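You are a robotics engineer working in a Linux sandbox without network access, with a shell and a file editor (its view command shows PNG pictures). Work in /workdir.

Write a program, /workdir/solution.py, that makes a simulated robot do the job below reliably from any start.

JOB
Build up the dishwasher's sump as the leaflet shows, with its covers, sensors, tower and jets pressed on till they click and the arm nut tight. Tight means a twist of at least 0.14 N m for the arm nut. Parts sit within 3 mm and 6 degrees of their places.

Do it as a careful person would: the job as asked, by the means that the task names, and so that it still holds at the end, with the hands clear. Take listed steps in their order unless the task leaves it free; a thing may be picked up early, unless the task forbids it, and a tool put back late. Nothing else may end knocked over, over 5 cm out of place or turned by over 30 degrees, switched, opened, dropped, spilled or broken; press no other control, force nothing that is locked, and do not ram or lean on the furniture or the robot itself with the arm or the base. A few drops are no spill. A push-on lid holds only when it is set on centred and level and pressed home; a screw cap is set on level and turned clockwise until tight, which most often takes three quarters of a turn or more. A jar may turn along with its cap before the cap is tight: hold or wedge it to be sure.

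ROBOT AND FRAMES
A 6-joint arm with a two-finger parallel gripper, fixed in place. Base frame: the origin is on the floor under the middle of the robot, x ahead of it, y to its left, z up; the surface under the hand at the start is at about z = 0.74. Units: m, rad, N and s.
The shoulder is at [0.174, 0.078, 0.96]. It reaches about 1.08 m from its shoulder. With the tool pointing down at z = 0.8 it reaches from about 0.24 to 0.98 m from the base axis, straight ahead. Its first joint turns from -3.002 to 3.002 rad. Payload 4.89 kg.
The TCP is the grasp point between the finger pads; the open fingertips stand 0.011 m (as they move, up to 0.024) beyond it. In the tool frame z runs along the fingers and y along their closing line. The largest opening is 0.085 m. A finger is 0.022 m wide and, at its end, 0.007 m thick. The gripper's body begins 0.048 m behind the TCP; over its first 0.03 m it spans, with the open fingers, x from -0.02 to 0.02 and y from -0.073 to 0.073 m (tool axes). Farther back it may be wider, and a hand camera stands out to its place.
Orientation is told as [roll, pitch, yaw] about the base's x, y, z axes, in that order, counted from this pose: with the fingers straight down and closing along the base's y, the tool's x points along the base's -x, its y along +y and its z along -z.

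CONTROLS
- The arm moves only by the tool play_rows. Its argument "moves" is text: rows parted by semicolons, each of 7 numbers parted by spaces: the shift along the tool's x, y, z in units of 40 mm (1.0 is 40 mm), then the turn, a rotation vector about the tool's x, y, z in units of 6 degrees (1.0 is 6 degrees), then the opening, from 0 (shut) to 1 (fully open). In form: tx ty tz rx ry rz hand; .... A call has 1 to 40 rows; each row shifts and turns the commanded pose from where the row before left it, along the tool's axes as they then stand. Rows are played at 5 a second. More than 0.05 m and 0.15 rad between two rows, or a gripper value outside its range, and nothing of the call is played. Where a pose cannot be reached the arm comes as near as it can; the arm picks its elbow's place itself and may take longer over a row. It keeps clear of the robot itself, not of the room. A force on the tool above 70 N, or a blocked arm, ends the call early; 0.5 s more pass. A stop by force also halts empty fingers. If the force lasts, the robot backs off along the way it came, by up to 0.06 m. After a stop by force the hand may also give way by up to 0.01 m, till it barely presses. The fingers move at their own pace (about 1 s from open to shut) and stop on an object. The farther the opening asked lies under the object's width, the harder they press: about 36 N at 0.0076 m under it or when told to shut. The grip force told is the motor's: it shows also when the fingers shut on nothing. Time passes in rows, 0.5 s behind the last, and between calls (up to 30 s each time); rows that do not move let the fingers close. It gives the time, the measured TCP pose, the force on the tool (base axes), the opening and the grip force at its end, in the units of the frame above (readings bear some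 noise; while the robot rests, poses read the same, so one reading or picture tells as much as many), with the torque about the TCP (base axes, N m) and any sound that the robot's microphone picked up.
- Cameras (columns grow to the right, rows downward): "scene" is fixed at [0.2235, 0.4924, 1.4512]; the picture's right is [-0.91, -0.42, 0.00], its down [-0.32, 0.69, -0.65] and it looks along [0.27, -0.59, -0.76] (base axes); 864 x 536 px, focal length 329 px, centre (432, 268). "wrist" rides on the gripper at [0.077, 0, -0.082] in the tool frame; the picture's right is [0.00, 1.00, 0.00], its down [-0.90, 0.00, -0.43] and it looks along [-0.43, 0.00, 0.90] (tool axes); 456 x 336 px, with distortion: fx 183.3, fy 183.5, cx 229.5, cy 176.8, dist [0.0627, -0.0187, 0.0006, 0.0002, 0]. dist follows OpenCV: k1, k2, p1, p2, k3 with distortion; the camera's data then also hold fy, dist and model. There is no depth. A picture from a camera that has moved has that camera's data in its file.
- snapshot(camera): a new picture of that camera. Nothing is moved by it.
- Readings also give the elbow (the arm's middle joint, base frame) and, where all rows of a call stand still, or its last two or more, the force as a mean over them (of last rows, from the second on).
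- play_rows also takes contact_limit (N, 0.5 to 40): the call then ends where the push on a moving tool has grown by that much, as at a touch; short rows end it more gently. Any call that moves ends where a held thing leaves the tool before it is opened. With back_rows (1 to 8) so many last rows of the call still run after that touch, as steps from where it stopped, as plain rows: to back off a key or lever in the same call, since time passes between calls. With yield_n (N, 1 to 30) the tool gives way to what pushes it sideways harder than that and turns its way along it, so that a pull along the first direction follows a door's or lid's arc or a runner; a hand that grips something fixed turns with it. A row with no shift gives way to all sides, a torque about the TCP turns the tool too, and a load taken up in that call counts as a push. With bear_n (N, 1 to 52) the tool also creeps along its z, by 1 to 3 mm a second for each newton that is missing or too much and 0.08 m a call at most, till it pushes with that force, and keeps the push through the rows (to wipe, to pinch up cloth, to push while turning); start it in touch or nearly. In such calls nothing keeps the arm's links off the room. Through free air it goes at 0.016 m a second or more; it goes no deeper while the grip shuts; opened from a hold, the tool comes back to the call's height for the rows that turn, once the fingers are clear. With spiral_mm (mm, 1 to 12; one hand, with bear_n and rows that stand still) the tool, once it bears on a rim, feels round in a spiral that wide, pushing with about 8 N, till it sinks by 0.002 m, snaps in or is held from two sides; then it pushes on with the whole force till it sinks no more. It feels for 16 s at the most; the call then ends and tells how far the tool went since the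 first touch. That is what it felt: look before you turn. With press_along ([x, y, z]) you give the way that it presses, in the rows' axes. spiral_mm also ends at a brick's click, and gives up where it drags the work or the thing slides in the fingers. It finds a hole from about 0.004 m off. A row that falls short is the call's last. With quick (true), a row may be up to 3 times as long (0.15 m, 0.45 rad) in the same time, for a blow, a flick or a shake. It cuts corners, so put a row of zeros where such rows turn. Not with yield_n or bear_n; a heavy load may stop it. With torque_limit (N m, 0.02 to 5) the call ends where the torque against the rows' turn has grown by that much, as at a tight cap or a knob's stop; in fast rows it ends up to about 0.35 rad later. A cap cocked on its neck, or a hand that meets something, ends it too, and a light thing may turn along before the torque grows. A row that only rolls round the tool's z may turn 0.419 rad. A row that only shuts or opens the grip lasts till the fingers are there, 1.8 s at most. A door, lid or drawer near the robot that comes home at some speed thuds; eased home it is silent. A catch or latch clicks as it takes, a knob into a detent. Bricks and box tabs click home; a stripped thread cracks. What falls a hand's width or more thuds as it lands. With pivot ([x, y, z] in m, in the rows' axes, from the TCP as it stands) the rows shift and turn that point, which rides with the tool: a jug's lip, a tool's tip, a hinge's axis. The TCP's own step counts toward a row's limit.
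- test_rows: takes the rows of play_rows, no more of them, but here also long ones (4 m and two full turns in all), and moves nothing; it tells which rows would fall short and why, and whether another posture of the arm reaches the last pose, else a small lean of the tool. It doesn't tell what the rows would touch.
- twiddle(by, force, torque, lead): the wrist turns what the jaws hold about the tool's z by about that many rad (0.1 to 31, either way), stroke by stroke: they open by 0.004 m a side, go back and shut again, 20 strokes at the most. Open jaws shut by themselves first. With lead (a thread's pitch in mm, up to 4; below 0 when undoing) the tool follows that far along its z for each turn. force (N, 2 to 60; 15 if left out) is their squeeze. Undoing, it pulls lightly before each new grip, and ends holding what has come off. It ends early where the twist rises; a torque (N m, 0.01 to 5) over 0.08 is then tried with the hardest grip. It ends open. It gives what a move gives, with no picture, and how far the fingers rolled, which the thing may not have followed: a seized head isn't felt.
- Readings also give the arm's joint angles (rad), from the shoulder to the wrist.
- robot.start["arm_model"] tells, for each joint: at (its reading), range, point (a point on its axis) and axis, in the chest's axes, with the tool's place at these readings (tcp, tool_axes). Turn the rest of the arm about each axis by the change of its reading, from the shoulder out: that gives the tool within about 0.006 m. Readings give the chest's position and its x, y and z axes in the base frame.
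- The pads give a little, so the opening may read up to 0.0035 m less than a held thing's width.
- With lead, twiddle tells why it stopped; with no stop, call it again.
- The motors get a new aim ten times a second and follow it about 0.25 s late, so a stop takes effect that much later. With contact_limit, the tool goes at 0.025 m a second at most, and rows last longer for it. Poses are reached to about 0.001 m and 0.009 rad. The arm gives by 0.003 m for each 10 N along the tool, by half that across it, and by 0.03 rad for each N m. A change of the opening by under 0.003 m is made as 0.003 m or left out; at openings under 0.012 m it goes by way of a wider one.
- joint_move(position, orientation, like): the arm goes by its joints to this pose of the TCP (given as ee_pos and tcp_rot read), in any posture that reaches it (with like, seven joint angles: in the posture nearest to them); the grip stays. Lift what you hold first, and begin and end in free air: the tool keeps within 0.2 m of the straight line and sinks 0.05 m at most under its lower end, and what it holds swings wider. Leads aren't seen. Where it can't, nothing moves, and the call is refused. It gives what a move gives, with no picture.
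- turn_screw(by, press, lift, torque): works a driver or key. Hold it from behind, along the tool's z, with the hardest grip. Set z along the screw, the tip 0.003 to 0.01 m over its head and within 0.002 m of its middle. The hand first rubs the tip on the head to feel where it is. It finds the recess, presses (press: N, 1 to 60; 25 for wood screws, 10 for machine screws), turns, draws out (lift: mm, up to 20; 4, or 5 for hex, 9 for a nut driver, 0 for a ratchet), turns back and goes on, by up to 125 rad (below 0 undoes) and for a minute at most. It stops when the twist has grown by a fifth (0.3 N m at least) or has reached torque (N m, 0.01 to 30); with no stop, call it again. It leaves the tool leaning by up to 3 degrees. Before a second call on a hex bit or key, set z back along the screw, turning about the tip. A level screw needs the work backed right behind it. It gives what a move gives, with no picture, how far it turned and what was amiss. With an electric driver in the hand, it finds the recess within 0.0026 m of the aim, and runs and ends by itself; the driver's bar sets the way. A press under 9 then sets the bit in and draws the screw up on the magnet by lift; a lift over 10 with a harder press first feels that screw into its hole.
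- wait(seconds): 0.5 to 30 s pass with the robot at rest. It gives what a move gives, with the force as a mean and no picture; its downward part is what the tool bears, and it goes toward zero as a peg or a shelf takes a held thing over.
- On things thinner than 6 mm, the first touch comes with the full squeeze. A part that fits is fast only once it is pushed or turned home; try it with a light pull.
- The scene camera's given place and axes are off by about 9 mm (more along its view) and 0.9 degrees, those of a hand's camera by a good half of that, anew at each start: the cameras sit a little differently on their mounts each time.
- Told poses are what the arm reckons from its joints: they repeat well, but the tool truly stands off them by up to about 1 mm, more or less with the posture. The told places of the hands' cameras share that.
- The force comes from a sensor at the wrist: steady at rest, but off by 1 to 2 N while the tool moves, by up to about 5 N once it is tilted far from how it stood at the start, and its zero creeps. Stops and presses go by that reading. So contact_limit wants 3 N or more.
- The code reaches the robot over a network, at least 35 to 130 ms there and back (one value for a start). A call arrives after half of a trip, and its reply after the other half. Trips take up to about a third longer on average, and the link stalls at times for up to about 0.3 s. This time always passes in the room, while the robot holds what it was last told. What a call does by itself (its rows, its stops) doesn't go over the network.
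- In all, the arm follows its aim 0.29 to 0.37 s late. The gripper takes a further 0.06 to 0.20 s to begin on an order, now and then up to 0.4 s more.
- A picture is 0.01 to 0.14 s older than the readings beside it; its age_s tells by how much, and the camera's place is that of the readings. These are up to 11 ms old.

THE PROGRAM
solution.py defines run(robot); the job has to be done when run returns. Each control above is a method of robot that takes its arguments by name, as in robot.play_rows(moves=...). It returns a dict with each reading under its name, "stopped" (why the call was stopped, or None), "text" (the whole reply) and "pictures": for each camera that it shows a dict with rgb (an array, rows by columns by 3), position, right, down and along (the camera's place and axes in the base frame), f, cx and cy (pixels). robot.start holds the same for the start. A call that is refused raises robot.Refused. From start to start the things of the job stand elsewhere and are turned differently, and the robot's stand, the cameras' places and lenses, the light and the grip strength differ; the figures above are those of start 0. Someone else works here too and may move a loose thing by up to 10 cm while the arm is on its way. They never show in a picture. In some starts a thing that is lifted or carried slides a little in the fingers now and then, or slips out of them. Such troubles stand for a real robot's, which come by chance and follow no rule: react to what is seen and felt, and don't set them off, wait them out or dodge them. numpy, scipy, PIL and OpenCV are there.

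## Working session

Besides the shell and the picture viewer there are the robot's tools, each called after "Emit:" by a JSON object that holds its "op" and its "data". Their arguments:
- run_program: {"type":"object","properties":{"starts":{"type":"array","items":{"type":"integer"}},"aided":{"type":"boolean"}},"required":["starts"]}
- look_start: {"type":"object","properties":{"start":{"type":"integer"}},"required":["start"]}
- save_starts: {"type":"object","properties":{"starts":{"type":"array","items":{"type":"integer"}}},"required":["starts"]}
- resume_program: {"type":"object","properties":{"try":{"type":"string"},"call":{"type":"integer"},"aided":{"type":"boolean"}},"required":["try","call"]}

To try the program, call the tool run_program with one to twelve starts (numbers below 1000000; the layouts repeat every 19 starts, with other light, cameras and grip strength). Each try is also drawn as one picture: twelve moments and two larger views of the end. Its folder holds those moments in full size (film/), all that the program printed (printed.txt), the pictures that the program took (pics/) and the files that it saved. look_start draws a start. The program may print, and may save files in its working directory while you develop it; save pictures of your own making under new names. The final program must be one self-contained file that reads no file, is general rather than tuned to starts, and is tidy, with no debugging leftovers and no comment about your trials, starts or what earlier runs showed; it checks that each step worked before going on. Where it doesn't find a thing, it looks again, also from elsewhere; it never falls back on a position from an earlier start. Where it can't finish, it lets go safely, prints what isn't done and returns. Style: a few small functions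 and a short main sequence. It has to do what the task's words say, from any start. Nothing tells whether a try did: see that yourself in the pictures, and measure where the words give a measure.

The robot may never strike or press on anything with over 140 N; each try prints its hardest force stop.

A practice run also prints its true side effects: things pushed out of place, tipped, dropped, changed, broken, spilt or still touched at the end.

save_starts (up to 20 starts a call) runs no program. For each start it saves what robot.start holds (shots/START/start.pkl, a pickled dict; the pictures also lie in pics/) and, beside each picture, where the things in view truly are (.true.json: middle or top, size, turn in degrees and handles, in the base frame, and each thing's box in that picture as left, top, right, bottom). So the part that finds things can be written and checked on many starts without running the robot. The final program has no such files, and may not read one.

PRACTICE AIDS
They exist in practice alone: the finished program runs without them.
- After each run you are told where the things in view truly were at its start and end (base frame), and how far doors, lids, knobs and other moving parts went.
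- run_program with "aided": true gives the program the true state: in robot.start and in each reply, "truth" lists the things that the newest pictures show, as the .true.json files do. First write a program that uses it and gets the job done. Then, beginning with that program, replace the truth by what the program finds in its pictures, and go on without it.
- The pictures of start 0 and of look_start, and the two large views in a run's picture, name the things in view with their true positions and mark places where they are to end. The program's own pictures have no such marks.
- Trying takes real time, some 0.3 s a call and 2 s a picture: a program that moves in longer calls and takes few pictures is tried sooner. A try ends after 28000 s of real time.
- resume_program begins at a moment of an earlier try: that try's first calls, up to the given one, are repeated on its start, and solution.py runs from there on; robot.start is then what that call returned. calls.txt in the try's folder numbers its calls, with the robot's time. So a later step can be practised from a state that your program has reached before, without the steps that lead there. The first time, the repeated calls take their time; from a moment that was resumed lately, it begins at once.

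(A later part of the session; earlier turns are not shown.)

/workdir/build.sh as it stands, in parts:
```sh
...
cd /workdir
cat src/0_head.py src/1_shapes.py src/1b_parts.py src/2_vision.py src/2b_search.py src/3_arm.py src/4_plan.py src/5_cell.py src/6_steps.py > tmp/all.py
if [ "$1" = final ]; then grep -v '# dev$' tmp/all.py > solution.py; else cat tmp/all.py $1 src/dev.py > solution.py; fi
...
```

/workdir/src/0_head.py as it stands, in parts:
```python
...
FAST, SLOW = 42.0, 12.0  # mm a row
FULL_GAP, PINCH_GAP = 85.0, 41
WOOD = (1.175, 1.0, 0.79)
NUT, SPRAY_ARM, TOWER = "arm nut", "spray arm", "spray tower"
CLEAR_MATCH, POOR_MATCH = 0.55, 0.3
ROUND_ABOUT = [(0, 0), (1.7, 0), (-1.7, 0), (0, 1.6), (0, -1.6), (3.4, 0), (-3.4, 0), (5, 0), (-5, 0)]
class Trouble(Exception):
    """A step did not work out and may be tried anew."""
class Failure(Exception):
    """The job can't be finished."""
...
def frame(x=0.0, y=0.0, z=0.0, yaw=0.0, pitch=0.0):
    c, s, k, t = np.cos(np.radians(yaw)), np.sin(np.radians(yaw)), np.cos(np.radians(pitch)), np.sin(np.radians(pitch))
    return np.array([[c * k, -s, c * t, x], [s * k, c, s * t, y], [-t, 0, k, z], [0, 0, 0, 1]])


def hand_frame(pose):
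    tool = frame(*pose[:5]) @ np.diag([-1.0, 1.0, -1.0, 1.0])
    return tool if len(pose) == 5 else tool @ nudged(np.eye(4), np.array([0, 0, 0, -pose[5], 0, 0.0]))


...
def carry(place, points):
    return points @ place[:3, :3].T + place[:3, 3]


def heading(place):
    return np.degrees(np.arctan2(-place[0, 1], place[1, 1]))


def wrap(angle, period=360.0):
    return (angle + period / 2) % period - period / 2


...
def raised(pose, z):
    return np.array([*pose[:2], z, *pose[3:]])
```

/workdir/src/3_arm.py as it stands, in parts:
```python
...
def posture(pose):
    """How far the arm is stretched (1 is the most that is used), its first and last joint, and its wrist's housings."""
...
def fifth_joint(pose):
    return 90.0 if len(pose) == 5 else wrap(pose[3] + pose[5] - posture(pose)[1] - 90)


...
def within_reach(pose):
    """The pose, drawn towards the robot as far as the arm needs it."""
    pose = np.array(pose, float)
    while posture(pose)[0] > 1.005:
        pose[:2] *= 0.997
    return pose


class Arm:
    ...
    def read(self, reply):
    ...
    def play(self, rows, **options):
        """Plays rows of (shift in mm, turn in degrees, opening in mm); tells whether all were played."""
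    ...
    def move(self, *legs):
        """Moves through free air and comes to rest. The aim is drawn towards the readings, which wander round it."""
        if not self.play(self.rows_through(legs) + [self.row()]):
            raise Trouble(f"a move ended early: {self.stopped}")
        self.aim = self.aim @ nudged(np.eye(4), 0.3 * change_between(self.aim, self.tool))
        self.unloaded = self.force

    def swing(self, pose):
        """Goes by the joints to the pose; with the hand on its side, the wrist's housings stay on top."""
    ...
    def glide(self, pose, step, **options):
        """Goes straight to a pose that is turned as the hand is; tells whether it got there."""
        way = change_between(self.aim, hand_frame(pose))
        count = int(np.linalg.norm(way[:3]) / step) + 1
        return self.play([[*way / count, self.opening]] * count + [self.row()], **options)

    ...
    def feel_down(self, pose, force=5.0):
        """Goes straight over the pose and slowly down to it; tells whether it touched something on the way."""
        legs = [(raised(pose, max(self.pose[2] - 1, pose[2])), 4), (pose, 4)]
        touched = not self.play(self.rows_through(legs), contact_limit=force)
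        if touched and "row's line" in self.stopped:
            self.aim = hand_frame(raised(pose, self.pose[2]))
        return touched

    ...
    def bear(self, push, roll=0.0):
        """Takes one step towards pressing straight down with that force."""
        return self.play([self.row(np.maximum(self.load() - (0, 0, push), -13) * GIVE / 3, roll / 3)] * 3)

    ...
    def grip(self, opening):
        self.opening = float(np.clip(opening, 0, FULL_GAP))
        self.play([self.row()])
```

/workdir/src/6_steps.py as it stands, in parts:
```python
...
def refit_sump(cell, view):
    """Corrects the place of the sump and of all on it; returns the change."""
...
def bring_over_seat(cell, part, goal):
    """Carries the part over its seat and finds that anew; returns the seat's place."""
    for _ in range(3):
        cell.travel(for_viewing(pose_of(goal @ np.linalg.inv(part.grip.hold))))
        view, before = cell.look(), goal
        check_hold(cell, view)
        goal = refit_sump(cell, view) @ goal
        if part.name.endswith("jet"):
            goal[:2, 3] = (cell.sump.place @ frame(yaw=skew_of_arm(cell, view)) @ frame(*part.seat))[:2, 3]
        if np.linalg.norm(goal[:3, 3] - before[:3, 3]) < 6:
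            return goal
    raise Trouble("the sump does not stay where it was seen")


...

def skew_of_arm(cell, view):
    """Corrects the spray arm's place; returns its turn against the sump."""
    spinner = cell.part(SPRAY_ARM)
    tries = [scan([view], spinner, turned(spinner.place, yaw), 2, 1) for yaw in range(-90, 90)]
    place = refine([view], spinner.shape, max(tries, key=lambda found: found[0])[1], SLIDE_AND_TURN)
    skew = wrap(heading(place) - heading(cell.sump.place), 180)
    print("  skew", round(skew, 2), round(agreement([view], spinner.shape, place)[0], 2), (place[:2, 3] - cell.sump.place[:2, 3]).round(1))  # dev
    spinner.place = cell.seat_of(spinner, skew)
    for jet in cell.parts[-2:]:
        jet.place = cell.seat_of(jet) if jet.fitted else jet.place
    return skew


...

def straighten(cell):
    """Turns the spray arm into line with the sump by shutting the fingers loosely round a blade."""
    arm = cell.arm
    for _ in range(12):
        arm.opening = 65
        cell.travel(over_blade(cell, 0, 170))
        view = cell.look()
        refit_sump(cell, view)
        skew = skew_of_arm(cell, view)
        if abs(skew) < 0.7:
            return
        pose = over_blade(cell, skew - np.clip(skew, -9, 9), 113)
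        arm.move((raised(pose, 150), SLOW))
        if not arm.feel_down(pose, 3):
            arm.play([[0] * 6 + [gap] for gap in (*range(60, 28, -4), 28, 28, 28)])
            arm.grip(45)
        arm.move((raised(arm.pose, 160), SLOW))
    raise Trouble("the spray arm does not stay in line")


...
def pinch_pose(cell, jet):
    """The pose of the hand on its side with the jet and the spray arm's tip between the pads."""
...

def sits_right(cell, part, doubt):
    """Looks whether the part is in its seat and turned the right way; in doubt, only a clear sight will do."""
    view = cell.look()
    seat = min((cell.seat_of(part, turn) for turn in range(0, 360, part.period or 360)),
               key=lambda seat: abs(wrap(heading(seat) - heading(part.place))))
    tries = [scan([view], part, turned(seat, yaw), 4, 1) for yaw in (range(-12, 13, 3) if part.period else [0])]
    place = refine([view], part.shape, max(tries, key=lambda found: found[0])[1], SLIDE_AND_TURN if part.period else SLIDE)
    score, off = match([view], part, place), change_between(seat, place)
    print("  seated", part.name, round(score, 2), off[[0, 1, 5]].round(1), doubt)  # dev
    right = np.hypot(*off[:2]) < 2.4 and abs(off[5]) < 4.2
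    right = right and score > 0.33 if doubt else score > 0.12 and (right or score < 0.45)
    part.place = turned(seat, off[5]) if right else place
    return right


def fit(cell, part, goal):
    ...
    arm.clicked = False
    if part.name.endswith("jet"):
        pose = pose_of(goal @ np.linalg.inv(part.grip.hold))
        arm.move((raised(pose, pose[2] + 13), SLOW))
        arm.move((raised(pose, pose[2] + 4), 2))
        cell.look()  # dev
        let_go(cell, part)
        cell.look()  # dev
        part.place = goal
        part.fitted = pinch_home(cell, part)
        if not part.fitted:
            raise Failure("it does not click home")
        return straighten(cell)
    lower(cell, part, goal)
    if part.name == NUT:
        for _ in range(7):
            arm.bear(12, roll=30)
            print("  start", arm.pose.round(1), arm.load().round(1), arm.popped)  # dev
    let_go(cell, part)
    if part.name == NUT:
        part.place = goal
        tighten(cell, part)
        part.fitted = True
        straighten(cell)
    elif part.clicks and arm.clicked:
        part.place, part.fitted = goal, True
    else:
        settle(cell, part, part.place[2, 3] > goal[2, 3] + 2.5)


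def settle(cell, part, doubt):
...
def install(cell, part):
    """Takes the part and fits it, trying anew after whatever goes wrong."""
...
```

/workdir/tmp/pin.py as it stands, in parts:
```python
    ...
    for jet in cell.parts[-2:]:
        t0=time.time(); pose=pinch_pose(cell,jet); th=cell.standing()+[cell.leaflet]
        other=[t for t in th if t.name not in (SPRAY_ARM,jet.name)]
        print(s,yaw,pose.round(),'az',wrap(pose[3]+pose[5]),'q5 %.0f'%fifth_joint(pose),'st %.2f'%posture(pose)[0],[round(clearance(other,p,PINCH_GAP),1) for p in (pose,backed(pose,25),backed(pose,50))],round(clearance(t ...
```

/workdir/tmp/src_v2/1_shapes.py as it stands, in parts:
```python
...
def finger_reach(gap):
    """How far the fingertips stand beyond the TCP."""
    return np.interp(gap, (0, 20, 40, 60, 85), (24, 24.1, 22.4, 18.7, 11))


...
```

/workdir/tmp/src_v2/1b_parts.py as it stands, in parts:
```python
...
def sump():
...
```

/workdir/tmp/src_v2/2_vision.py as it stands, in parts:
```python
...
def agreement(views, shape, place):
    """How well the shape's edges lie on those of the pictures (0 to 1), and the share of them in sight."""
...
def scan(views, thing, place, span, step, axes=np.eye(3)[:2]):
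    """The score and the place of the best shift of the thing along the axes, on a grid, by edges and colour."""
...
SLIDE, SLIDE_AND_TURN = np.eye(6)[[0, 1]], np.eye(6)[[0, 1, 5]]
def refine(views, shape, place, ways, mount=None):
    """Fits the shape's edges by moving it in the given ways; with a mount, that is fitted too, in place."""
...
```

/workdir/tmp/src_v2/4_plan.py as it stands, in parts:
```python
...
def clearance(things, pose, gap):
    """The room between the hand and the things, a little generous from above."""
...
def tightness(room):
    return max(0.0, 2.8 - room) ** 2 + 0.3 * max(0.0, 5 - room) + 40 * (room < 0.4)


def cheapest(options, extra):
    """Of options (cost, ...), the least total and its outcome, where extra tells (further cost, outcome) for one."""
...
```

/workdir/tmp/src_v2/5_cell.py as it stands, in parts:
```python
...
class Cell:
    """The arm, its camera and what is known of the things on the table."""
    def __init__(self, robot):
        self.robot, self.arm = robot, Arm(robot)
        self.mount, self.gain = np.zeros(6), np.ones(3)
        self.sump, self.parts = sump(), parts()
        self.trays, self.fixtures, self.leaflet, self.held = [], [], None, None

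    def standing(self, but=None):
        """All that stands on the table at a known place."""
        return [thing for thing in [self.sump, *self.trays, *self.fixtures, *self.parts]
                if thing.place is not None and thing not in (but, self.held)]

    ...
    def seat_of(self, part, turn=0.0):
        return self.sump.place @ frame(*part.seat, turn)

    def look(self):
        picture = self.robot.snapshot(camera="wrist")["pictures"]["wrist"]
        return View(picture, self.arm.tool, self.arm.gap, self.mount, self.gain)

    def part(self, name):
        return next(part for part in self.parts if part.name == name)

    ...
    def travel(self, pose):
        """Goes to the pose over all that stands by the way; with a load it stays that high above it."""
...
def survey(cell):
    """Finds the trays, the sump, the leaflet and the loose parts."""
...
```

View /workdir/start0/pics/000_scene.png

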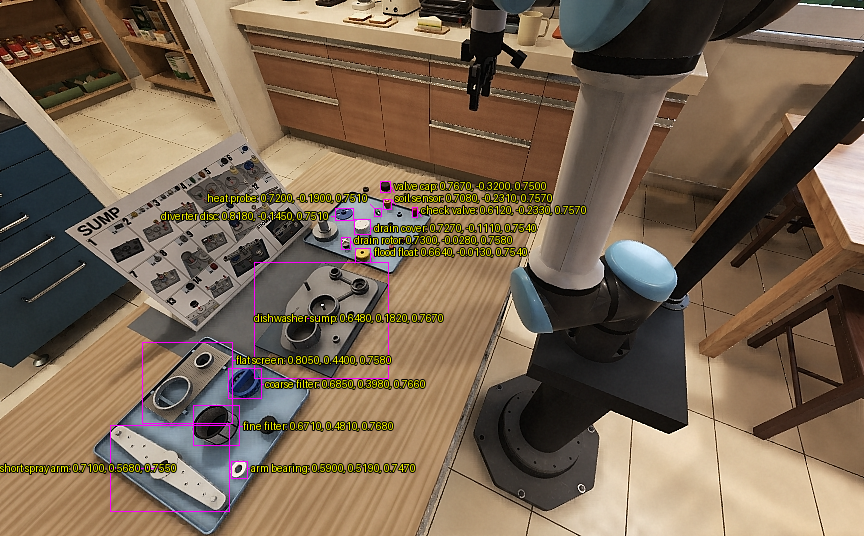

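```bash
cd /workdir; python - <<'EOF'
def sub(f,a,b,n=1):
    s=open(f).read(); assert s.count(a)>=1,(f,a); open(f,'w').write(s.replace(a,b) if n==0 else s.replace(a,b,n))
s=open('src/6_steps.py').read()
a=s.index('def skew_of_arm('); b=s.index('def sits_right(')
s=s[:a]+'''def refit_spray_arm(cell, view):
    """Sees how far the spray arm is turned against the sump, and takes the jets on it along."""
    spinner = cell.part(SPRAY_ARM)
    tries = [scan([view], spinner, cell.seat_of(spinner, skew), 2, 1) for skew in cell.skew + np.arange(-90, 90, 1.5)]
    place = refine([view], spinner.shape, max(tries, key=lambda found: found[0])[1], SLIDE_AND_TURN)
    cell.skew += wrap(heading(place) - heading(cell.sump.place) - cell.skew, 180)
    print("  skew", round(cell.skew, 2), round(agreement([view], spinner.shape, place)[0], 2), (place[:2, 3] - cell.sump.place[:2, 3]).round(1))  # dev
    spinner.place = cell.seat_of(spinner, cell.skew)
    for jet in cell.parts:
        if jet.name in JETS and jet.fitted:
            jet.place = cell.seat_of(jet)


def astride(cell, skew, z, turn):
    """The hand's pose astride that blade of the spray arm which has free room below it."""
    place = cell.sump.place @ frame(yaw=wrap(skew, 180)) @ frame(90, 0, z)
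    return np.array([*place[:3, 3], wrap(heading(place) + turn), 0])


def turn_spray_arm(cell, goal):
    """Leads the spray arm round to that turn against the sump, with the fingers loosely round a blade."""
    arm = cell.arm
    turn = min((0, 180), key=lambda turn: max(abs(posture(astride(cell, skew, 113, turn))[2]) for skew in (cell.skew, goal)))
    for _ in range(5):
        arm.opening = 50
        cell.travel(astride(cell, cell.skew, 170, turn))
        view = cell.look()
        refit_sump(cell, view)
        refit_spray_arm(cell, view)
        if abs(wrap(cell.skew - goal, 180)) < 0.7:
            return
        path = np.linspace(wrap(cell.skew, 180), goal, 8)
        arm.move((astride(cell, path[0], 150, turn), FAST), (astride(cell, path[0], 135, turn), SLOW))
        if not arm.feel_down(astride(cell, path[0], 116, turn), 4):
            arm.grip(33)
            arm.move(*[(astride(cell, skew, 116, turn), 5) for skew in path[1:]])
            arm.grip(28)
            arm.grip(45)
            cell.skew += goal - path[0]
        arm.move((raised(arm.pose, 160), 2 * SLOW))
    raise Trouble("the spray arm does not stay as it is turned")


def backed(pose, way):
    return np.array([*carry(hand_frame(pose), np.array([0, 0, -way])), *pose[3:]])


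def pinch_plan(cell, jet):
    """A turn of the spray arm, and a pose of the hand on its side with the jet and the blade between the pads."""
    things = [thing for thing in cell.standing(jet) if thing.name not in (SPRAY_ARM, *JETS) or not thing.fitted]
    now = wrap(cell.skew, 180)

    def crowding(skew, slant, roll):
        tip = cell.sump.place @ frame(yaw=cell.skew + skew - now) @ frame(*jet.seat)
        inward = heading(tip) + 180 * (jet.seat[0] > 0)
        pose = backed(np.array([*tip[:2, 3], 108, wrap(inward + slant - roll), 0, roll]), 10)
        way = [pose, backed(pose, 25), *(raised(backed(pose, 50), z) for z in (108, 140, 200, 260, 380))]
        if not all(map(reachable, way)):
            return np.inf, None
        room = min(clearance(things + [cell.leaflet], step, PINCH_GAP) for step in way)
        return tightness(room - 3) + abs(fifth_joint(pose) + 70) / 100, (skew, pose)

    options = product((now, *range(-80, 81, 20)), range(-90, 91, 10), (90, -90))
    return cheapest([(2 * (skew != now) + abs(skew) / 40, skew, *rest) for skew, *rest in options], crowding)[1]


def pinch_home(cell, jet):
    """Squeezes the jet onto its stud, as a push from above would lever the tower off; tells whether it clicked."""
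    arm, (skew, pose) = cell.arm, pinch_plan(cell, jet)
    if abs(wrap(skew - cell.skew, 180)) > 0.7:
        turn_spray_arm(cell, skew)
    ready, upright = backed(pose, 50), within_reach([*pose[:2], 380, 0, 0])
    arm.opening, arm.clicked = PINCH_GAP, False
    cell.travel(upright)
    arm.swing(raised(ready, 380))
    if arm.glide(raised(ready, 150), FAST) and arm.glide(ready, SLOW) and arm.glide(pose, 5, contact_limit=4):
        cell.look()  # dev
        zero = arm.force  # dev
        arm.play([[0] * 6 + [gap] for gap in (36, 32, 29, 26, 22, 15, 0, 0, 0)])
        print("X pinch", pose.round(), arm.clicked, arm.popped, round(arm.gap, 1), (arm.force - zero).round(1), round(arm.tool[2, 3], 1))  # dev
        cell.look()  # dev
        arm.grip(PINCH_GAP)
    arm.glide(ready, SLOW)
    arm.glide(raised(ready, 380), FAST)
    arm.swing(upright)
    return arm.clicked


'''+s[b:]
s=s.replace('''        if part.name.endswith("jet"):
            goal[:2, 3] = (cell.sump.place @ frame(yaw=skew_of_arm(cell, view)) @ frame(*part.seat))[:2, 3]
''','''        if part.name in JETS:
            refit_spray_arm(cell, view)
            goal[:2, 3] = cell.seat_of(part)[:2, 3]
''')
s=s.replace('if part.name.endswith("jet"):','if part.name in JETS:')
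s=s.replace('''        part.place = goal
        part.fitted = pinch_home(cell, part)
        if not part.fitted:
            raise Failure("it does not click home")
        return straighten(cell)
''','''        part.place, part.fitted = goal, True
        if not pinch_home(cell, part):
            print("X no click")
        return turn_spray_arm(cell, 0) if part.name == JETS[1] else None
''')
s=s.replace('        straighten(cell)\n','        turn_spray_arm(cell, 0)\n')
open('src/6_steps.py','w').write(s)
sub('src/0_head.py','''NUT, SPRAY_ARM, TOWER = "arm nut", "spray arm", "spray tower"
''','''NUT, SPRAY_ARM, TOWER, JETS = "arm nut", "spray arm", "spray tower", ("first end jet", "second end jet")
''')
sub('src/5_cell.py','''        return self.sump.place @ frame(*part.seat, turn)''','''        return self.sump.place @ frame(yaw=self.skew * (part.name in JETS)) @ frame(*part.seat, turn)''')
sub('src/5_cell.py','''        self.trays, self.fixtures, self.leaflet, self.held = [], [], None, None
''','''        self.trays, self.fixtures, self.leaflet, self.held = [], [], None, None
        self.skew = 0.0  # of the spray arm against the sump
''')
sub('src/3_arm.py','< 140)','< 145)')
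s=open('tmp/pin.py').read()
s=s.replace('pose=pinch_pose(cell,jet)','skew,pose=pinch_plan(cell,jet)').replace("print(s,yaw,","print(s,yaw,skew,").replace('round(clearance(other,p,PINCH_GAP),1)','int(clearance(other,p,PINCH_GAP))')
open('tmp/pin.py','w').write(s)
EOF
python tmp/pin.py
cat > tmp/exp4.py <<'EOF'

def show_truth(cell, tag):
    r = cell.robot.snapshot(camera="scene")
    print("X", tag, round(heading(cell.sump.place), 1), [(t['name'][:11], round(t['foot_top_z'][0]*1000-740), t['yaw'], t['tilt']) for t in r['truth'] if t['name'] in ('spray tower','short spray arm','arm nut') or 'jet' in t['name']])


def run(robot):
    cell = Cell(robot); arm = cell.arm
    survey(cell)
    for name in [TOWER, "arm bearing", SPRAY_ARM, NUT, *JETS]:
        install(cell, cell.part(name))
        if name in (NUT, *JETS): show_truth(cell, name)
    nut = cell.part(NUT)
    pose = np.array([*nut.place[:2, 3], 111 + 4 + finger_reach(30), 0, 0]); pose[3] = posture(pose)[1]
    arm.opening = 42; cell.travel(raised(pose, 170)); arm.feel_down(pose); arm.popped = False
    arm.grip(18); arm.bear(8); z = arm.twist; out = []
    for i in range(8):
        arm.bear(8, roll=5); out.append(round(arm.twist - z, 2))
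    print("X grip twist", out, arm.popped); arm.grip(42); arm.move((raised(pose, 200), SLOW)); show_truth(cell, "end")
EOF
./build.sh tmp/exp4.py
```

```text
0 -90 0.0 [639.  57. 108. -70.   0.  90.] az 20.0 q5 -43 st 0.41 [20, 30, 44] 5.0 [ 0.94  0.34 -0.  ] 0.2s
0 -90 20 [597. 293. 108. -70.   0.  90.] az 20.0 q5 -83 st 0.44 [23, 34, 47] 14.8 [ 0.94  0.34 -0.  ] 0.2s
1 -90 0.0 [733. 159. 108. -70.   0.  90.] az 20.0 q5 -62 st 0.54 [20, 30, 44] 5.0 [ 0.94  0.34 -0.  ] 0.2s
1 -90 20 [691. 395. 108. -70.   0.  90.] az 20.0 q5 -93 st 0.61 [23, 34, 47] 14.8 [ 0.94  0.34 -0.  ] 0.2s
4 -95 0.0 [608. 258. 108. 115.   0. -90.] az 25.0 q5 -69 st 0.42 [27, 37, 47] 5.0 [ 0.91  0.42 -0.  ] 0.3s
4 -95 20 [587. 499. 108. 105.   0. -90.] az 15.0 q5 -116 st 0.63 [23, 34, 47] 14.8 [ 0.97  0.26 -0.  ] 0.1s
4 -83 0.0 [634. 258. 108. -63.   0.  90.] az 27.0 q5 -65 st 0.45 [20, 30, 44] 5.0 [ 0.89  0.45 -0.  ] 0.2s
4 -83 20 [564. 488. 108. -63.   0.  90.] az 27.0 q5 -99 st 0.57 [23, 34, 47] 14.8 [ 0.89  0.45 -0.  ] 0.2s
6 12 -60 [742. 182. 108. -48.   0.  90.] az 42.0 q5 -35 st 0.60 [37, 46, 47] 37.5 [ 0.74  0.67 -0.  ] 0.1s
6 12 0.0 [539. 250. 108. -68.   0.  90.] az 22.0 q5 -74 st 0.34 [9, 47, 47] 5.0 [ 0.93  0.37 -0.  ] 0.2s
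7 168 0.0 [526. 219. 108. -72.   0.  90.] az 18.0 q5 -75 st 0.30 [38, 47, 47] 5.0 [ 0.95  0.31 -0.  ] 0.2s
7 168 -20 [760. 122. 108.   8.   0.  90.] az 98.0 q5 27 st 0.91 [28, 32, 32] 15.4 [-0.14  0.99 -0.  ] 0.1s
9 91 0.0 [734. 304. 108. -99.   0.  90.] az -9.0 q5 -123 st 0.67 [8, 28, 38] 5.0 [ 0.99 -0.16 -0.  ] 0.1s
9 91 0.0 [740.  53. 108. -59.   0.  90.] az 31.0 q5 -34 st 0.57 [7, 42, 47] 5.0 [ 0.86  0.52 -0.  ] 0.2s
16 -90 0.0 [708. 211. 108. 110.   0. -90.] az 20.0 q5 -69 st 0.52 [20, 30, 44] 5.0 [ 0.94  0.34 -0.  ] 0.3s
16 -90 20 [666. 447. 108. -70.   0.  90.] az 20.0 q5 -99 st 0.63 [23, 34, 47] 14.8 [ 0.94  0.34 -0.  ] 0.2s
16 0 -40 [804. 250. 108. -40.   0.  90.] az 50.0 q5 -33 st 0.72 [36, 46, 47] 36.7 [ 0.64  0.77 -0.  ] 0.1s
16 0 0.0 [586. 333. 108. -70.   0.  90.] az 20.0 q5 -90 st 0.46 [8, 47, 47] 5.0 [ 0.94  0.34 -0.  ] 0.2s
1 180 0.0 [611. 279. 108. 120.   0. -90.] az 30.0 q5 -64 st 0.44 [38, 47, 47] 5.0 [ 0.87  0.5  -0.  ] 0.2s
1 180 -60 [794. 173. 108. -60.   0.  90.] az 30.0 q5 -51 st 0.64 [38, 46, 47] 38.3 [ 0.87  0.5  -0.  ] 0.1s
1597 solution.py
```

Emit:
{"op": "run_program", "data": {"starts": [0,1,2,5,6,7,9,11,12,16], "aided": true}}

```text
start 0: the program ran to its end; ended at 254 s after 121 calls; force stops 0; side effects: su nut is still touched; picture: runs/018_start0/film.png
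truly, at the start (base frame, m): dishwasher sump middle [0.648, 0.182, 0.767], turned -87.0 degrees; check valve middle [0.612, -0.233, 0.757], turned 26.0 degrees; drain rotor middle [0.73, -0.028, 0.758], turned -90.0 degrees; flood float middle [0.664, -0.013, 0.754], turned 49.0 degrees; diverter gear middle [0.824, -0.283, 0.744], turned 13.0 degrees; diverter disc middle [0.818, -0.145, 0.751], turned -90.0 degrees; fine filter middle [0.671, 0.481, 0.768], turned -109.0 degrees; flat screen middle [0.805, 0.44, 0.758], turned -90.0 degrees; coarse filter middle [0.685, 0.398, 0.766], turned -90.0 degrees; arm bearing middle [0.59, 0.519, 0.747], turned 93.0 degrees; short spray arm middle [0.71, 0.568, 0.755], turned 0.0 degrees; valve cap middle [0.767, -0.32, 0.75], turned -39.0 degrees; drain cover middle [0.727, -0.111, 0.754], turned 169.0 degrees; float stop middle [0.668, -0.299, 0.747], turned 151.0 degrees; soil sensor middle [0.708, -0.231, 0.757], turned -3.0 degrees; heat probe middle [0.72, -0.19, 0.751], turned 80.0 degrees
truly, at the end (base frame, m): dishwasher sump middle [0.648, 0.182, 0.767], turned -87.0 degrees; check valve middle [0.612, -0.233, 0.757], turned 26.0 degrees; drain rotor middle [0.73, -0.028, 0.758], turned -90.0 degrees; flood float middle [0.664, -0.013, 0.754], turned 49.0 degrees; diverter disc middle [0.818, -0.145, 0.751], turned -90.0 degrees; fine filter middle [0.671, 0.481, 0.769], turned -109.0 degrees; flat screen middle [0.805, 0.44, 0.758], turned -90.0 degrees; coarse filter middle [0.685, 0.398, 0.766], turned -90.0 degrees; short spray arm middle [0.647, 0.182, 0.845], turned -86.0 degrees; valve cap middle [0.767, -0.32, 0.75], turned -39.0 degrees; drain cover middle [0.727, -0.111, 0.754], turned 169.0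 degrees; soil sensor middle [0.708, -0.231, 0.757], turned -3.0 degrees; heat probe middle [0.721, -0.188, 0.751], turned 53.0 degrees; spray tower middle [0.647, 0.182, 0.816], turned -87.0 degrees; arm nut middle [0.647, 0.182, 0.867], turned -117.0 degrees; end jet middle [0.606, -0.074, 0.75], turned -115.0 degrees
sim 254 wall 1222 Traceback (most recent call last):
<run_path>.Failure: the nut does not come tight

start 1: the program ran to its end; ended at 390 s after 234 calls; force stops 0; side effects: none; picture: runs/018_start1/film.png
truly, at the start (base frame, m): dishwasher sump middle [0.742, 0.284, 0.767], turned -85.0 degrees; check valve middle [0.78, -0.035, 0.757], turned -139.0 degrees; drain rotor middle [0.816, 0.085, 0.758], turned 19.0 degrees; flood float middle [0.755, 0.065, 0.754], turned -90.0 degrees; diverter gear middle [0.918, -0.117, 0.748], turned -90.0 degrees; diverter disc middle [0.918, -0.045, 0.751], turned -90.0 degrees; fine filter middle [0.785, 0.585, 0.768], turned -90.0 degrees; flat screen middle [0.905, 0.54, 0.758], turned -90.0 degrees; coarse filter middle [0.785, 0.498, 0.766], turned -90.0 degrees; arm bearing middle [0.718, 0.597, 0.747], turned 76.0 degrees; short spray arm middle [0.81, 0.668, 0.755], turned 0.0 degrees; valve cap middle [0.91, -0.205, 0.75], turned 49.0 degrees; drain cover middle [0.83, 0.005, 0.754], turned -90.0 degrees; float stop middle [0.854, -0.205, 0.747], turned -148.0 degrees; soil sensor middle [0.726, -0.054, 0.757], turned -134.0 degrees; heat probe middle [0.793, -0.072, 0.751], turned -91.0 degrees
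truly, at the end (base frame, m): dishwasher sump middle [0.742, 0.284, 0.767], turned -85.0 degrees; check valve middle [0.78, -0.035, 0.757], turned -139.0 degrees; drain rotor middle [0.816, 0.085, 0.758], turned 18.0 degrees; flood float middle [0.755, 0.065, 0.754], turned -90.0 degrees; diverter gear middle [0.918, -0.117, 0.748], turned -90.0 degrees; diverter disc middle [0.918, -0.045, 0.751], turned -90.0 degrees; fine filter middle [0.785, 0.584, 0.769], turned -90.0 degrees; flat screen middle [0.905, 0.54, 0.758], turned -90.0 degrees; coarse filter middle [0.785, 0.498, 0.766], turned -90.0 degrees; short spray arm middle [0.742, 0.284, 0.846], turned -79.0 degrees; valve cap middle [0.91, -0.205, 0.75], turned 49.0 degrees; drain cover middle [0.83, 0.005, 0.754], turned -90.0 degrees; float stop middle [0.854, -0.205, 0.747], turned -148.0 degrees; soil sensor middle [0.726, -0.054, 0.757], turned -135.0 degrees; heat probe middle [0.795, -0.072, 0.751], turned -5.0 degrees; spray tower middle [0.742, 0.284, 0.818], turned -89.0 degrees
sim 390 wall 1156 Traceback (most recent call last):
<run_path>.Failure: the spray arm could not be fitted

start 2: the program ran to its end; ended at 249 s after 119 calls; force stops 0; side effects: su nut is still touched; picture: runs/018_start2/film.png
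truly, at the start (base frame, m): dishwasher sump middle [0.656, 0.188, 0.767], turned -95.0 degrees; check valve middle [0.613, -0.173, 0.757], turned -75.0 degrees; drain rotor middle [0.73, -0.028, 0.758], turned -90.0 degrees; flood float middle [0.655, -0.035, 0.754], turned -90.0 degrees; diverter gear middle [0.818, -0.217, 0.748], turned -90.0 degrees; diverter disc middle [0.818, -0.145, 0.751], turned -90.0 degrees; fine filter middle [0.681, 0.488, 0.768], turned -89.0 degrees; flat screen middle [0.802, 0.445, 0.758], turned -89.0 degrees; coarse filter middle [0.708, 0.391, 0.766], turned -112.0 degrees; arm bearing middle [0.604, 0.368, 0.747], turned -105.0 degrees; short spray arm middle [0.705, 0.572, 0.755], turned 1.0 degrees; valve cap middle [0.683, -0.204, 0.754], turned -106.0 degrees; drain cover middle [0.73, -0.095, 0.754], turned -90.0 degrees; float stop middle [0.732, -0.312, 0.747], turned 168.0 degrees; soil sensor middle [0.722, -0.146, 0.757], turned 89.0 degrees; heat probe middle [0.618, -0.296, 0.747], turned -110.0 degrees
truly, at the end (base frame, m): dishwasher sump middle [0.656, 0.187, 0.767], turned -95.0 degrees; check valve middle [0.613, -0.173, 0.757], turned -76.0 degrees; drain rotor middle [0.73, -0.028, 0.758], turned -90.0 degrees; flood float middle [0.655, -0.035, 0.754], turned -90.0 degrees; fine filter middle [0.681, 0.488, 0.769], turned -89.0 degrees; flat screen middle [0.802, 0.445, 0.758], turned -89.0 degrees; coarse filter middle [0.708, 0.391, 0.766], turned -112.0 degrees; short spray arm middle [0.656, 0.186, 0.845], turned 83.0 degrees; valve cap middle [0.683, -0.204, 0.754], turned -106.0 degrees; drain cover middle [0.73, -0.095, 0.754], turned -90.0 degrees; float stop middle [0.732, -0.312, 0.747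], turned 168.0 degrees; soil sensor middle [0.722, -0.146, 0.757], turned 89.0 degrees; heat probe middle [0.618, -0.296, 0.747], turned -110.0 degrees; spray tower middle [0.656, 0.187, 0.816], turned -97.0 degrees; arm nut middle [0.656, 0.187, 0.867], turned -127.0 degrees; end jet middle [0.612, -0.062, 0.75], turned -130.0 degrees
sim 249 wall 1170 Traceback (most recent call last):
<run_path>.Failure: the nut does not come tight

start 5: the program ran to its end; ended at 271 s after 133 calls; force stops 0; side effects: su nut is still touched; picture: runs/018_start5/film.png
truly, at the start (base frame, m): dishwasher sump middle [0.668, 0.274, 0.767], turned -86.0 degrees; check valve middle [0.653, -0.173, 0.753], turned 13.0 degrees; drain rotor middle [0.73, 0.072, 0.758], turned -90.0 degrees; flood float middle [0.655, 0.065, 0.754], turned -90.0 degrees; diverter gear middle [0.771, -0.201, 0.744], turned 170.0 degrees; diverter disc middle [0.818, -0.045, 0.751], turned -90.0 degrees; fine filter middle [0.685, 0.585, 0.768], turned -90.0 degrees; flat screen middle [0.805, 0.54, 0.758], turned -90.0 degrees; coarse filter middle [0.685, 0.498, 0.766], turned -90.0 degrees; arm bearing middle [0.592, 0.6, 0.747], turned -90.0 degrees; short spray arm middle [0.71, 0.668, 0.755], turned 0.0 degrees; valve cap middle [0.717, -0.202, 0.75], turned 85.0 degrees; drain cover middle [0.73, -0.03, 0.754], turned 9.0 degrees; float stop middle [0.709, -0.133, 0.751], turned -56.0 degrees; soil sensor middle [0.608, -0.162, 0.753], turned -22.0 degrees; heat probe middle [0.639, -0.23, 0.747], turned -42.0 degrees
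truly, at the end (base frame, m): dishwasher sump middle [0.668, 0.274, 0.767], turned -86.0 degrees; check valve middle [0.653, -0.173, 0.753], turned 13.0 degrees; drain rotor middle [0.73, 0.072, 0.758], turned -90.0 degrees; flood float middle [0.655, 0.065, 0.754], turned -90.0 degrees; diverter gear middle [0.771, -0.201, 0.744], turned 170.0 degrees; diverter disc middle [0.818, -0.045, 0.751], turned -90.0 degrees; fine filter middle [0.685, 0.585, 0.769], turned -89.0 degrees; flat screen middle [0.805, 0.54, 0.758], turned -90.0 degrees; coarse filter middle [0.685, 0.498, 0.766], turned -90.0 degrees; short spray arm middle [0.668, 0.274, 0.845], turned -88.0 degrees; valve cap middle [0.717, -0.202, 0.75], turned 85.0 degrees; drain cover middle [0.73, -0.03, 0.754], turned 9.0 degrees; float stop middle [0.709, -0.133, 0.751], turned -56.0 degrees; soil sensor middle [0.608, -0.162, 0.753], turned -22.0 degrees; heat probe middle [0.639, -0.23, 0.747], turned -42.0 degrees; spray tower middle [0.668, 0.273, 0.816], turned -88.0 degrees
sim 270 wall 1350 Traceback (most recent call last):
<run_path>.Failure: the nut does not come tight

start 6: the program ran to its end; ended at 282 s after 130 calls; force stops 0; side effects: su nut is still touched; picture: runs/018_start6/film.png
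truly, at the start (base frame, m): dishwasher sump middle [0.668, 0.279, 0.767], turned 12.0 degrees; check valve middle [0.78, -0.06, 0.757], turned -90.0 degrees; drain rotor middle [0.78, 0.072, 0.758], turned -90.0 degrees; flood float middle [0.654, 0.052, 0.754], turned 175.0 degrees; diverter gear middle [0.868, -0.117, 0.748], turned -90.0 degrees; diverter disc middle [0.868, -0.045, 0.751], turned -90.0 degrees; fine filter middle [0.735, 0.585, 0.768], turned -90.0 degrees; flat screen middle [0.855, 0.54, 0.758], turned -90.0 degrees; coarse filter middle [0.735, 0.498, 0.766], turned -90.0 degrees; arm bearing middle [0.626, 0.589, 0.747], turned -46.0 degrees; short spray arm middle [0.76, 0.668, 0.755], turned 0.0 degrees; valve cap middle [0.753, -0.114, 0.754], turned -40.0 degrees; drain cover middle [0.78, 0.005, 0.754], turned -90.0 degrees; float stop middle [0.67, -0.046, 0.751], turned 81.0 degrees; soil sensor middle [0.689, -0.109, 0.757], turned 54.0 degrees; heat probe middle [0.815, -0.241, 0.747], turned -146.0 degrees
truly, at the end (base frame, m): dishwasher sump middle [0.668, 0.279, 0.767], turned 12.0 degrees; drain rotor middle [0.78, 0.072, 0.758], turned -90.0 degrees; flood float middle [0.654, 0.052, 0.754], turned 175.0 degrees; fine filter middle [0.735, 0.585, 0.769], turned -90.0 degrees; flat screen middle [0.855, 0.54, 0.758], turned -90.0 degrees; coarse filter middle [0.76, 0.516, 0.766], turned -90.0 degrees; short spray arm middle [0.669, 0.28, 0.845], turned 12.0 degrees; spray tower middle [0.669, 0.279, 0.816], turned -94.0 degrees; arm nut middle [0.669, 0.279, 0.867], turned -169.0 degrees; end jet middle [0.668, 0.124, 0.746], turned 68.0 degrees; blue filter tray middle [0.76, 0.58, 0.746], turned -90.0 degrees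; blue valve tray middle [0.76, -0.02, 0.747], turned -90.0 degrees; sump leaflet middle [1.032, 0.356, 0.873], turned -92.0 degrees
sim 282 wall 1451 Traceback (most recent call last):
<run_path>.Failure: the nut does not come tight

start 7: the program ran to its end; ended at 259 s after 119 calls; force stops 0; side effects: su nut is still touched; picture: runs/018_start7/film.png
truly, at the start (base frame, m): dishwasher sump middle [0.655, 0.197, 0.767], turned 168.0 degrees; check valve middle [0.857, -0.307, 0.753], turned 171.0 degrees; drain rotor middle [0.78, -0.028, 0.758], turned -90.0 degrees; flood float middle [0.705, -0.035, 0.754], turned -90.0 degrees; diverter gear middle [0.868, -0.217, 0.748], turned -90.0 degrees; diverter disc middle [0.868, -0.145, 0.751], turned -90.0 degrees; fine filter middle [0.766, 0.491, 0.768], turned -91.0 degrees; flat screen middle [0.855, 0.44, 0.758], turned -90.0 degrees; coarse filter middle [0.735, 0.398, 0.766], turned -90.0 degrees; short spray arm middle [0.76, 0.568, 0.755], turned 0.0 degrees; valve cap middle [0.669, -0.284, 0.75], turned 29.0 degrees; drain cover middle [0.78, -0.095, 0.754], turned -90.0 degrees; float stop middle [0.718, -0.202, 0.751], turned 109.0 degrees; soil sensor middle [0.665, -0.169, 0.757], turned 54.0 degrees; heat probe middle [0.726, -0.15, 0.751], turned 28.0 degrees; spray tower middle [0.865, -0.048, 0.788], turned -90.0 degrees
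truly, at the end (base frame, m): dishwasher sump middle [0.655, 0.197, 0.767], turned 168.0 degrees; check valve middle [0.857, -0.307, 0.753], turned 171.0 degrees; drain rotor middle [0.78, -0.028, 0.758], turned -90.0 degrees; flood float middle [0.705, -0.035, 0.754], turned -90.0 degrees; diverter gear middle [0.868, -0.217, 0.748], turned -90.0 degrees; diverter disc middle [0.868, -0.145, 0.751], turned -90.0 degrees; fine filter middle [0.766, 0.491, 0.769], turned -91.0 degrees; flat screen middle [0.855, 0.44, 0.758], turned -90.0 degrees; coarse filter middle [0.735, 0.398, 0.766], turned -90.0 degrees; short spray arm middle [0.655, 0.198, 0.845], turned -14.0 degrees; valve cap middle [0.669, -0.284, 0.75], turned 29.0 degrees; drain cover middle [0.78, -0.095, 0.754], turned -90.0 degrees; float stop middle [0.718, -0.202, 0.751], turned 109.0 degrees; soil sensor middle [0.665, -0.169, 0.757], turned 54.0 degrees; heat probe middle [0.726, -0.15, 0.751], turned 28.0 degrees; spray tower middle [0.655, 0.197, 0.816], turned -89.0 degrees
sim 259 wall 1229 Traceback (most recent call last):
<run_path>.Failure: the nut does not come tight

start 9: the program ran to its end; ended at 364 s after 182 calls; force stops 1, the hardest at 70 N; side effects: su nut is still touched; picture: runs/018_start9/film.png
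truly, at the start (base frame, m): dishwasher sump middle [0.746, 0.18, 0.767], turned 91.0 degrees; check valve middle [0.819, -0.191, 0.757], turned 5.0 degrees; drain rotor middle [0.842, -0.006, 0.758], turned 114.0 degrees; flood float middle [0.719, -0.014, 0.754], turned -174.0 degrees; diverter gear middle [0.918, -0.217, 0.748], turned -90.0 degrees; diverter disc middle [0.918, -0.145, 0.751], turned -90.0 degrees; fine filter middle [0.775, 0.484, 0.768], turned -90.0 degrees; flat screen middle [0.895, 0.44, 0.758], turned -90.0 degrees; coarse filter middle [0.776, 0.397, 0.766], turned -90.0 degrees; arm bearing middle [0.837, 0.378, 0.747], turned -11.0 degrees; short spray arm middle [0.8, 0.568, 0.755], turned 0.0 degrees; valve cap middle [0.788, -0.317, 0.75], turned -132.0 degrees; drain cover middle [0.83, -0.095, 0.754], turned -90.0 degrees; float stop middle [0.711, -0.186, 0.751], turned 84.0 degrees; soil sensor middle [0.89, -0.346, 0.753], turned -114.0 degrees; heat probe middle [0.72, -0.232, 0.751], turned 29.0 degrees
truly, at the end (base frame, m): dishwasher sump middle [0.746, 0.18, 0.767], turned 91.0 degrees; check valve middle [0.819, -0.191, 0.757], turned 5.0 degrees; flood float middle [0.719, -0.014, 0.754], turned -174.0 degrees; diverter gear middle [0.918, -0.217, 0.748], turned -90.0 degrees; diverter disc middle [0.918, -0.145, 0.751], turned -90.0 degrees; fine filter middle [0.775, 0.484, 0.769], turned -89.0 degrees; flat screen middle [0.9, 0.439, 0.758], turned -90.0 degrees; coarse filter middle [0.781, 0.405, 0.766], turned -52.0 degrees; short spray arm middle [0.746, 0.181, 0.845], turned -89.0 degrees; valve cap middle [0.788, -0.317, 0.75], turned -132.0 degrees; drain cover middle [0.83, -0.095, 0.754], turned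 -90.0 degrees; float stop middle [0.711, -0.186, 0.751], turned 84.0 degrees; soil sensor middle [0.89, -0.346, 0.753], turned -114.0 degrees; heat probe middle [0.72, -0.232, 0.751], turned 29.0 degrees; spray tower middle [0.746, 0.18, 0.816], turned -89.0 degrees; arm nut middle [0.746, 0.18, 0.866], turned 20.0 degrees
sim 364 wall 1673 Traceback (most recent call last):
<run_path>.Failure: the nut does not come tight

start 11: the program ran to its end; ended at 261 s after 121 calls; force stops 0; side effects: su nut is still touched; picture: runs/018_start11/film.png
truly, at the start (base frame, m): dishwasher sump middle [0.675, 0.335, 0.767], turned -98.0 degrees; check valve middle [0.71, 0.057, 0.757], turned -105.0 degrees; drain rotor middle [0.779, 0.137, 0.758], turned -109.0 degrees; flood float middle [0.72, 0.123, 0.754], turned 33.0 degrees; diverter gear middle [0.868, -0.067, 0.748], turned -90.0 degrees; diverter disc middle [0.868, 0.005, 0.751], turned -90.0 degrees; fine filter middle [0.735, 0.635, 0.768], turned -90.0 degrees; flat screen middle [0.855, 0.59, 0.758], turned -90.0 degrees; coarse filter middle [0.735, 0.548, 0.766], turned -90.0 degrees; arm bearing middle [0.667, 0.629, 0.747], turned -36.0 degrees; short spray arm middle [0.76, 0.718, 0.755], turned 0.0 degrees; valve cap middle [0.661, -0.009, 0.754], turned 39.0 degrees; drain cover middle [0.78, 0.055, 0.754], turned -90.0 degrees; float stop middle [0.886, -0.157, 0.747], turned 138.0 degrees; soil sensor middle [0.724, -0.172, 0.753], turned 13.0 degrees; heat probe middle [0.73, -0.009, 0.751], turned 60.0 degrees
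truly, at the end (base frame, m): dishwasher sump middle [0.675, 0.335, 0.767], turned -98.0 degrees; check valve middle [0.71, 0.057, 0.757], turned -105.0 degrees; drain rotor middle [0.779, 0.137, 0.758], turned -109.0 degrees; flood float middle [0.72, 0.123, 0.754], turned 33.0 degrees; diverter disc middle [0.868, 0.005, 0.751], turned -90.0 degrees; fine filter middle [0.735, 0.635, 0.769], turned -90.0 degrees; flat screen middle [0.855, 0.59, 0.758], turned -90.0 degrees; coarse filter middle [0.735, 0.548, 0.766], turned -90.0 degrees; short spray arm middle [0.675, 0.335, 0.845], turned 83.0 degrees; valve cap middle [0.661, -0.009, 0.754], turned 39.0 degrees; drain cover middle [0.78, 0.055, 0.754], turned -90.0 degrees; soil sensor middle [0.724, -0.172, 0.753], turned 13.0 degrees; heat probe middle [0.729, -0.008, 0.751], turned 143.0 degrees; spray tower middle [0.674, 0.334, 0.816], turned -82.0 degrees; arm nut middle [0.674, 0.334, 0.867], turned -78.0 degrees; end jet middle [0.625, 0.146, 0.75], turned 158.0 degrees
sim 260 wall 1354 Traceback (most recent call last):
<run_path>.Failure: the nut does not come tight

start 12: the program ran to its end; ended at 281 s after 130 calls; force stops 0; side effects: su nut is still touched; picture: runs/018_start12/film.png
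truly, at the start (base frame, m): dishwasher sump middle [0.66, 0.327, 0.767], turned -87.0 degrees; check valve middle [0.608, -0.181, 0.753], turned -131.0 degrees; drain rotor middle [0.715, 0.13, 0.758], turned 97.0 degrees; flood float middle [0.655, 0.115, 0.754], turned -90.0 degrees; diverter gear middle [0.818, -0.067, 0.748], turned -90.0 degrees; diverter disc middle [0.818, 0.005, 0.751], turned -90.0 degrees; fine filter middle [0.685, 0.635, 0.768], turned -90.0 degrees; flat screen middle [0.805, 0.59, 0.758], turned -90.0 degrees; coarse filter middle [0.685, 0.548, 0.766], turned -90.0 degrees; arm bearing middle [0.605, 0.545, 0.747], turned -68.0 degrees; short spray arm middle [0.71, 0.718, 0.755], turned 0.0 degrees; valve cap middle [0.685, -0.192, 0.75], turned -96.0 degrees; drain cover middle [0.721, 0.057, 0.754], turned 145.0 degrees; float stop middle [0.711, -0.012, 0.751], turned 107.0 degrees; soil sensor middle [0.799, -0.159, 0.753], turned -77.0 degrees; heat probe middle [0.743, -0.138, 0.747], turned -93.0 degrees
truly, at the end (base frame, m): dishwasher sump middle [0.66, 0.327, 0.767], turned -87.0 degrees; check valve middle [0.608, -0.181, 0.753], turned -131.0 degrees; drain rotor middle [0.715, 0.13, 0.758], turned 97.0 degrees; flood float middle [0.655, 0.115, 0.754], turned -90.0 degrees; diverter gear middle [0.818, -0.067, 0.748], turned -90.0 degrees; diverter disc middle [0.818, 0.005, 0.751], turned -90.0 degrees; fine filter middle [0.685, 0.635, 0.769], turned -90.0 degrees; flat screen middle [0.805, 0.59, 0.758], turned -90.0 degrees; coarse filter middle [0.685, 0.548, 0.766], turned -90.0 degrees; short spray arm middle [0.659, 0.327, 0.845], turned -87.0 degrees; valve cap middle [0.685, -0.192, 0.75], turned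 -96.0 degrees; drain cover middle [0.721, 0.057, 0.754], turned 145.0 degrees; float stop middle [0.711, -0.012, 0.751], turned 107.0 degrees; soil sensor middle [0.799, -0.159, 0.753], turned -77.0 degrees; heat probe middle [0.743, -0.138, 0.747], turned -93.0 degrees; spray tower middle [0.659, 0.327, 0.816], turned -87.0 degrees
sim 281 wall 1273 Traceback (most recent call last):
<run_path>.Failure: the nut does not come tight

start 16: the program ran to its end; ended at 380 s after 187 calls; force stops 0; side effects: su nut is still touched; picture: runs/018_start16/film.png
truly, at the start (base frame, m): dishwasher sump middle [0.717, 0.336, 0.767], turned -90.0 degrees; check valve middle [0.656, -0.018, 0.757], turned 68.0 degrees; drain rotor middle [0.768, 0.131, 0.758], turned -17.0 degrees; flood float middle [0.713, 0.136, 0.754], turned 81.0 degrees; diverter gear middle [0.868, -0.067, 0.748], turned -90.0 degrees; diverter disc middle [0.868, 0.005, 0.751], turned -90.0 degrees; fine filter middle [0.712, 0.629, 0.768], turned 84.0 degrees; flat screen middle [0.855, 0.59, 0.758], turned -90.0 degrees; coarse filter middle [0.735, 0.548, 0.766], turned -90.0 degrees; arm bearing middle [0.665, 0.533, 0.747], turned 64.0 degrees; short spray arm middle [0.76, 0.718, 0.755], turned 0.0 degrees; valve cap middle [0.68, -0.122, 0.75], turned 27.0 degrees; drain cover middle [0.764, 0.01, 0.754], turned 164.0 degrees; float stop middle [0.758, -0.047, 0.751], turned 1.0 degrees; soil sensor middle [0.754, -0.123, 0.753], turned -160.0 degrees; heat probe middle [0.713, -0.201, 0.747], turned -96.0 degrees
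truly, at the end (base frame, m): dishwasher sump middle [0.717, 0.336, 0.767], turned -90.0 degrees; check valve middle [0.656, -0.018, 0.757], turned 68.0 degrees; drain rotor middle [0.768, 0.131, 0.758], turned -17.0 degrees; flood float middle [0.713, 0.136, 0.754], turned 81.0 degrees; diverter gear middle [0.868, -0.067, 0.748], turned -90.0 degrees; diverter disc middle [0.868, 0.005, 0.751], turned -90.0 degrees; fine filter middle [0.712, 0.629, 0.769], turned 83.0 degrees; flat screen middle [0.855, 0.59, 0.758], turned -90.0 degrees; coarse filter middle [0.735, 0.548, 0.766], turned -90.0 degrees; short spray arm middle [0.718, 0.336, 0.845], turned 90.0 degrees; valve cap middle [0.68, -0.122, 0.75], turned 27.0 degrees; drain cover middle [0.764, 0.01, 0.754], turned 164.0 degrees; float stop middle [0.758, -0.047, 0.751], turned 1.0 degrees; soil sensor middle [0.754, -0.123, 0.753], turned -160.0 degrees; heat probe middle [0.713, -0.201, 0.747], turned -96.0 degrees; spray tower middle [0.717, 0.336, 0.816], turned -89.0 degrees
sim 380 wall 1736 Traceback (most recent call last):
<run_path>.Failure: the nut does not come tight
```

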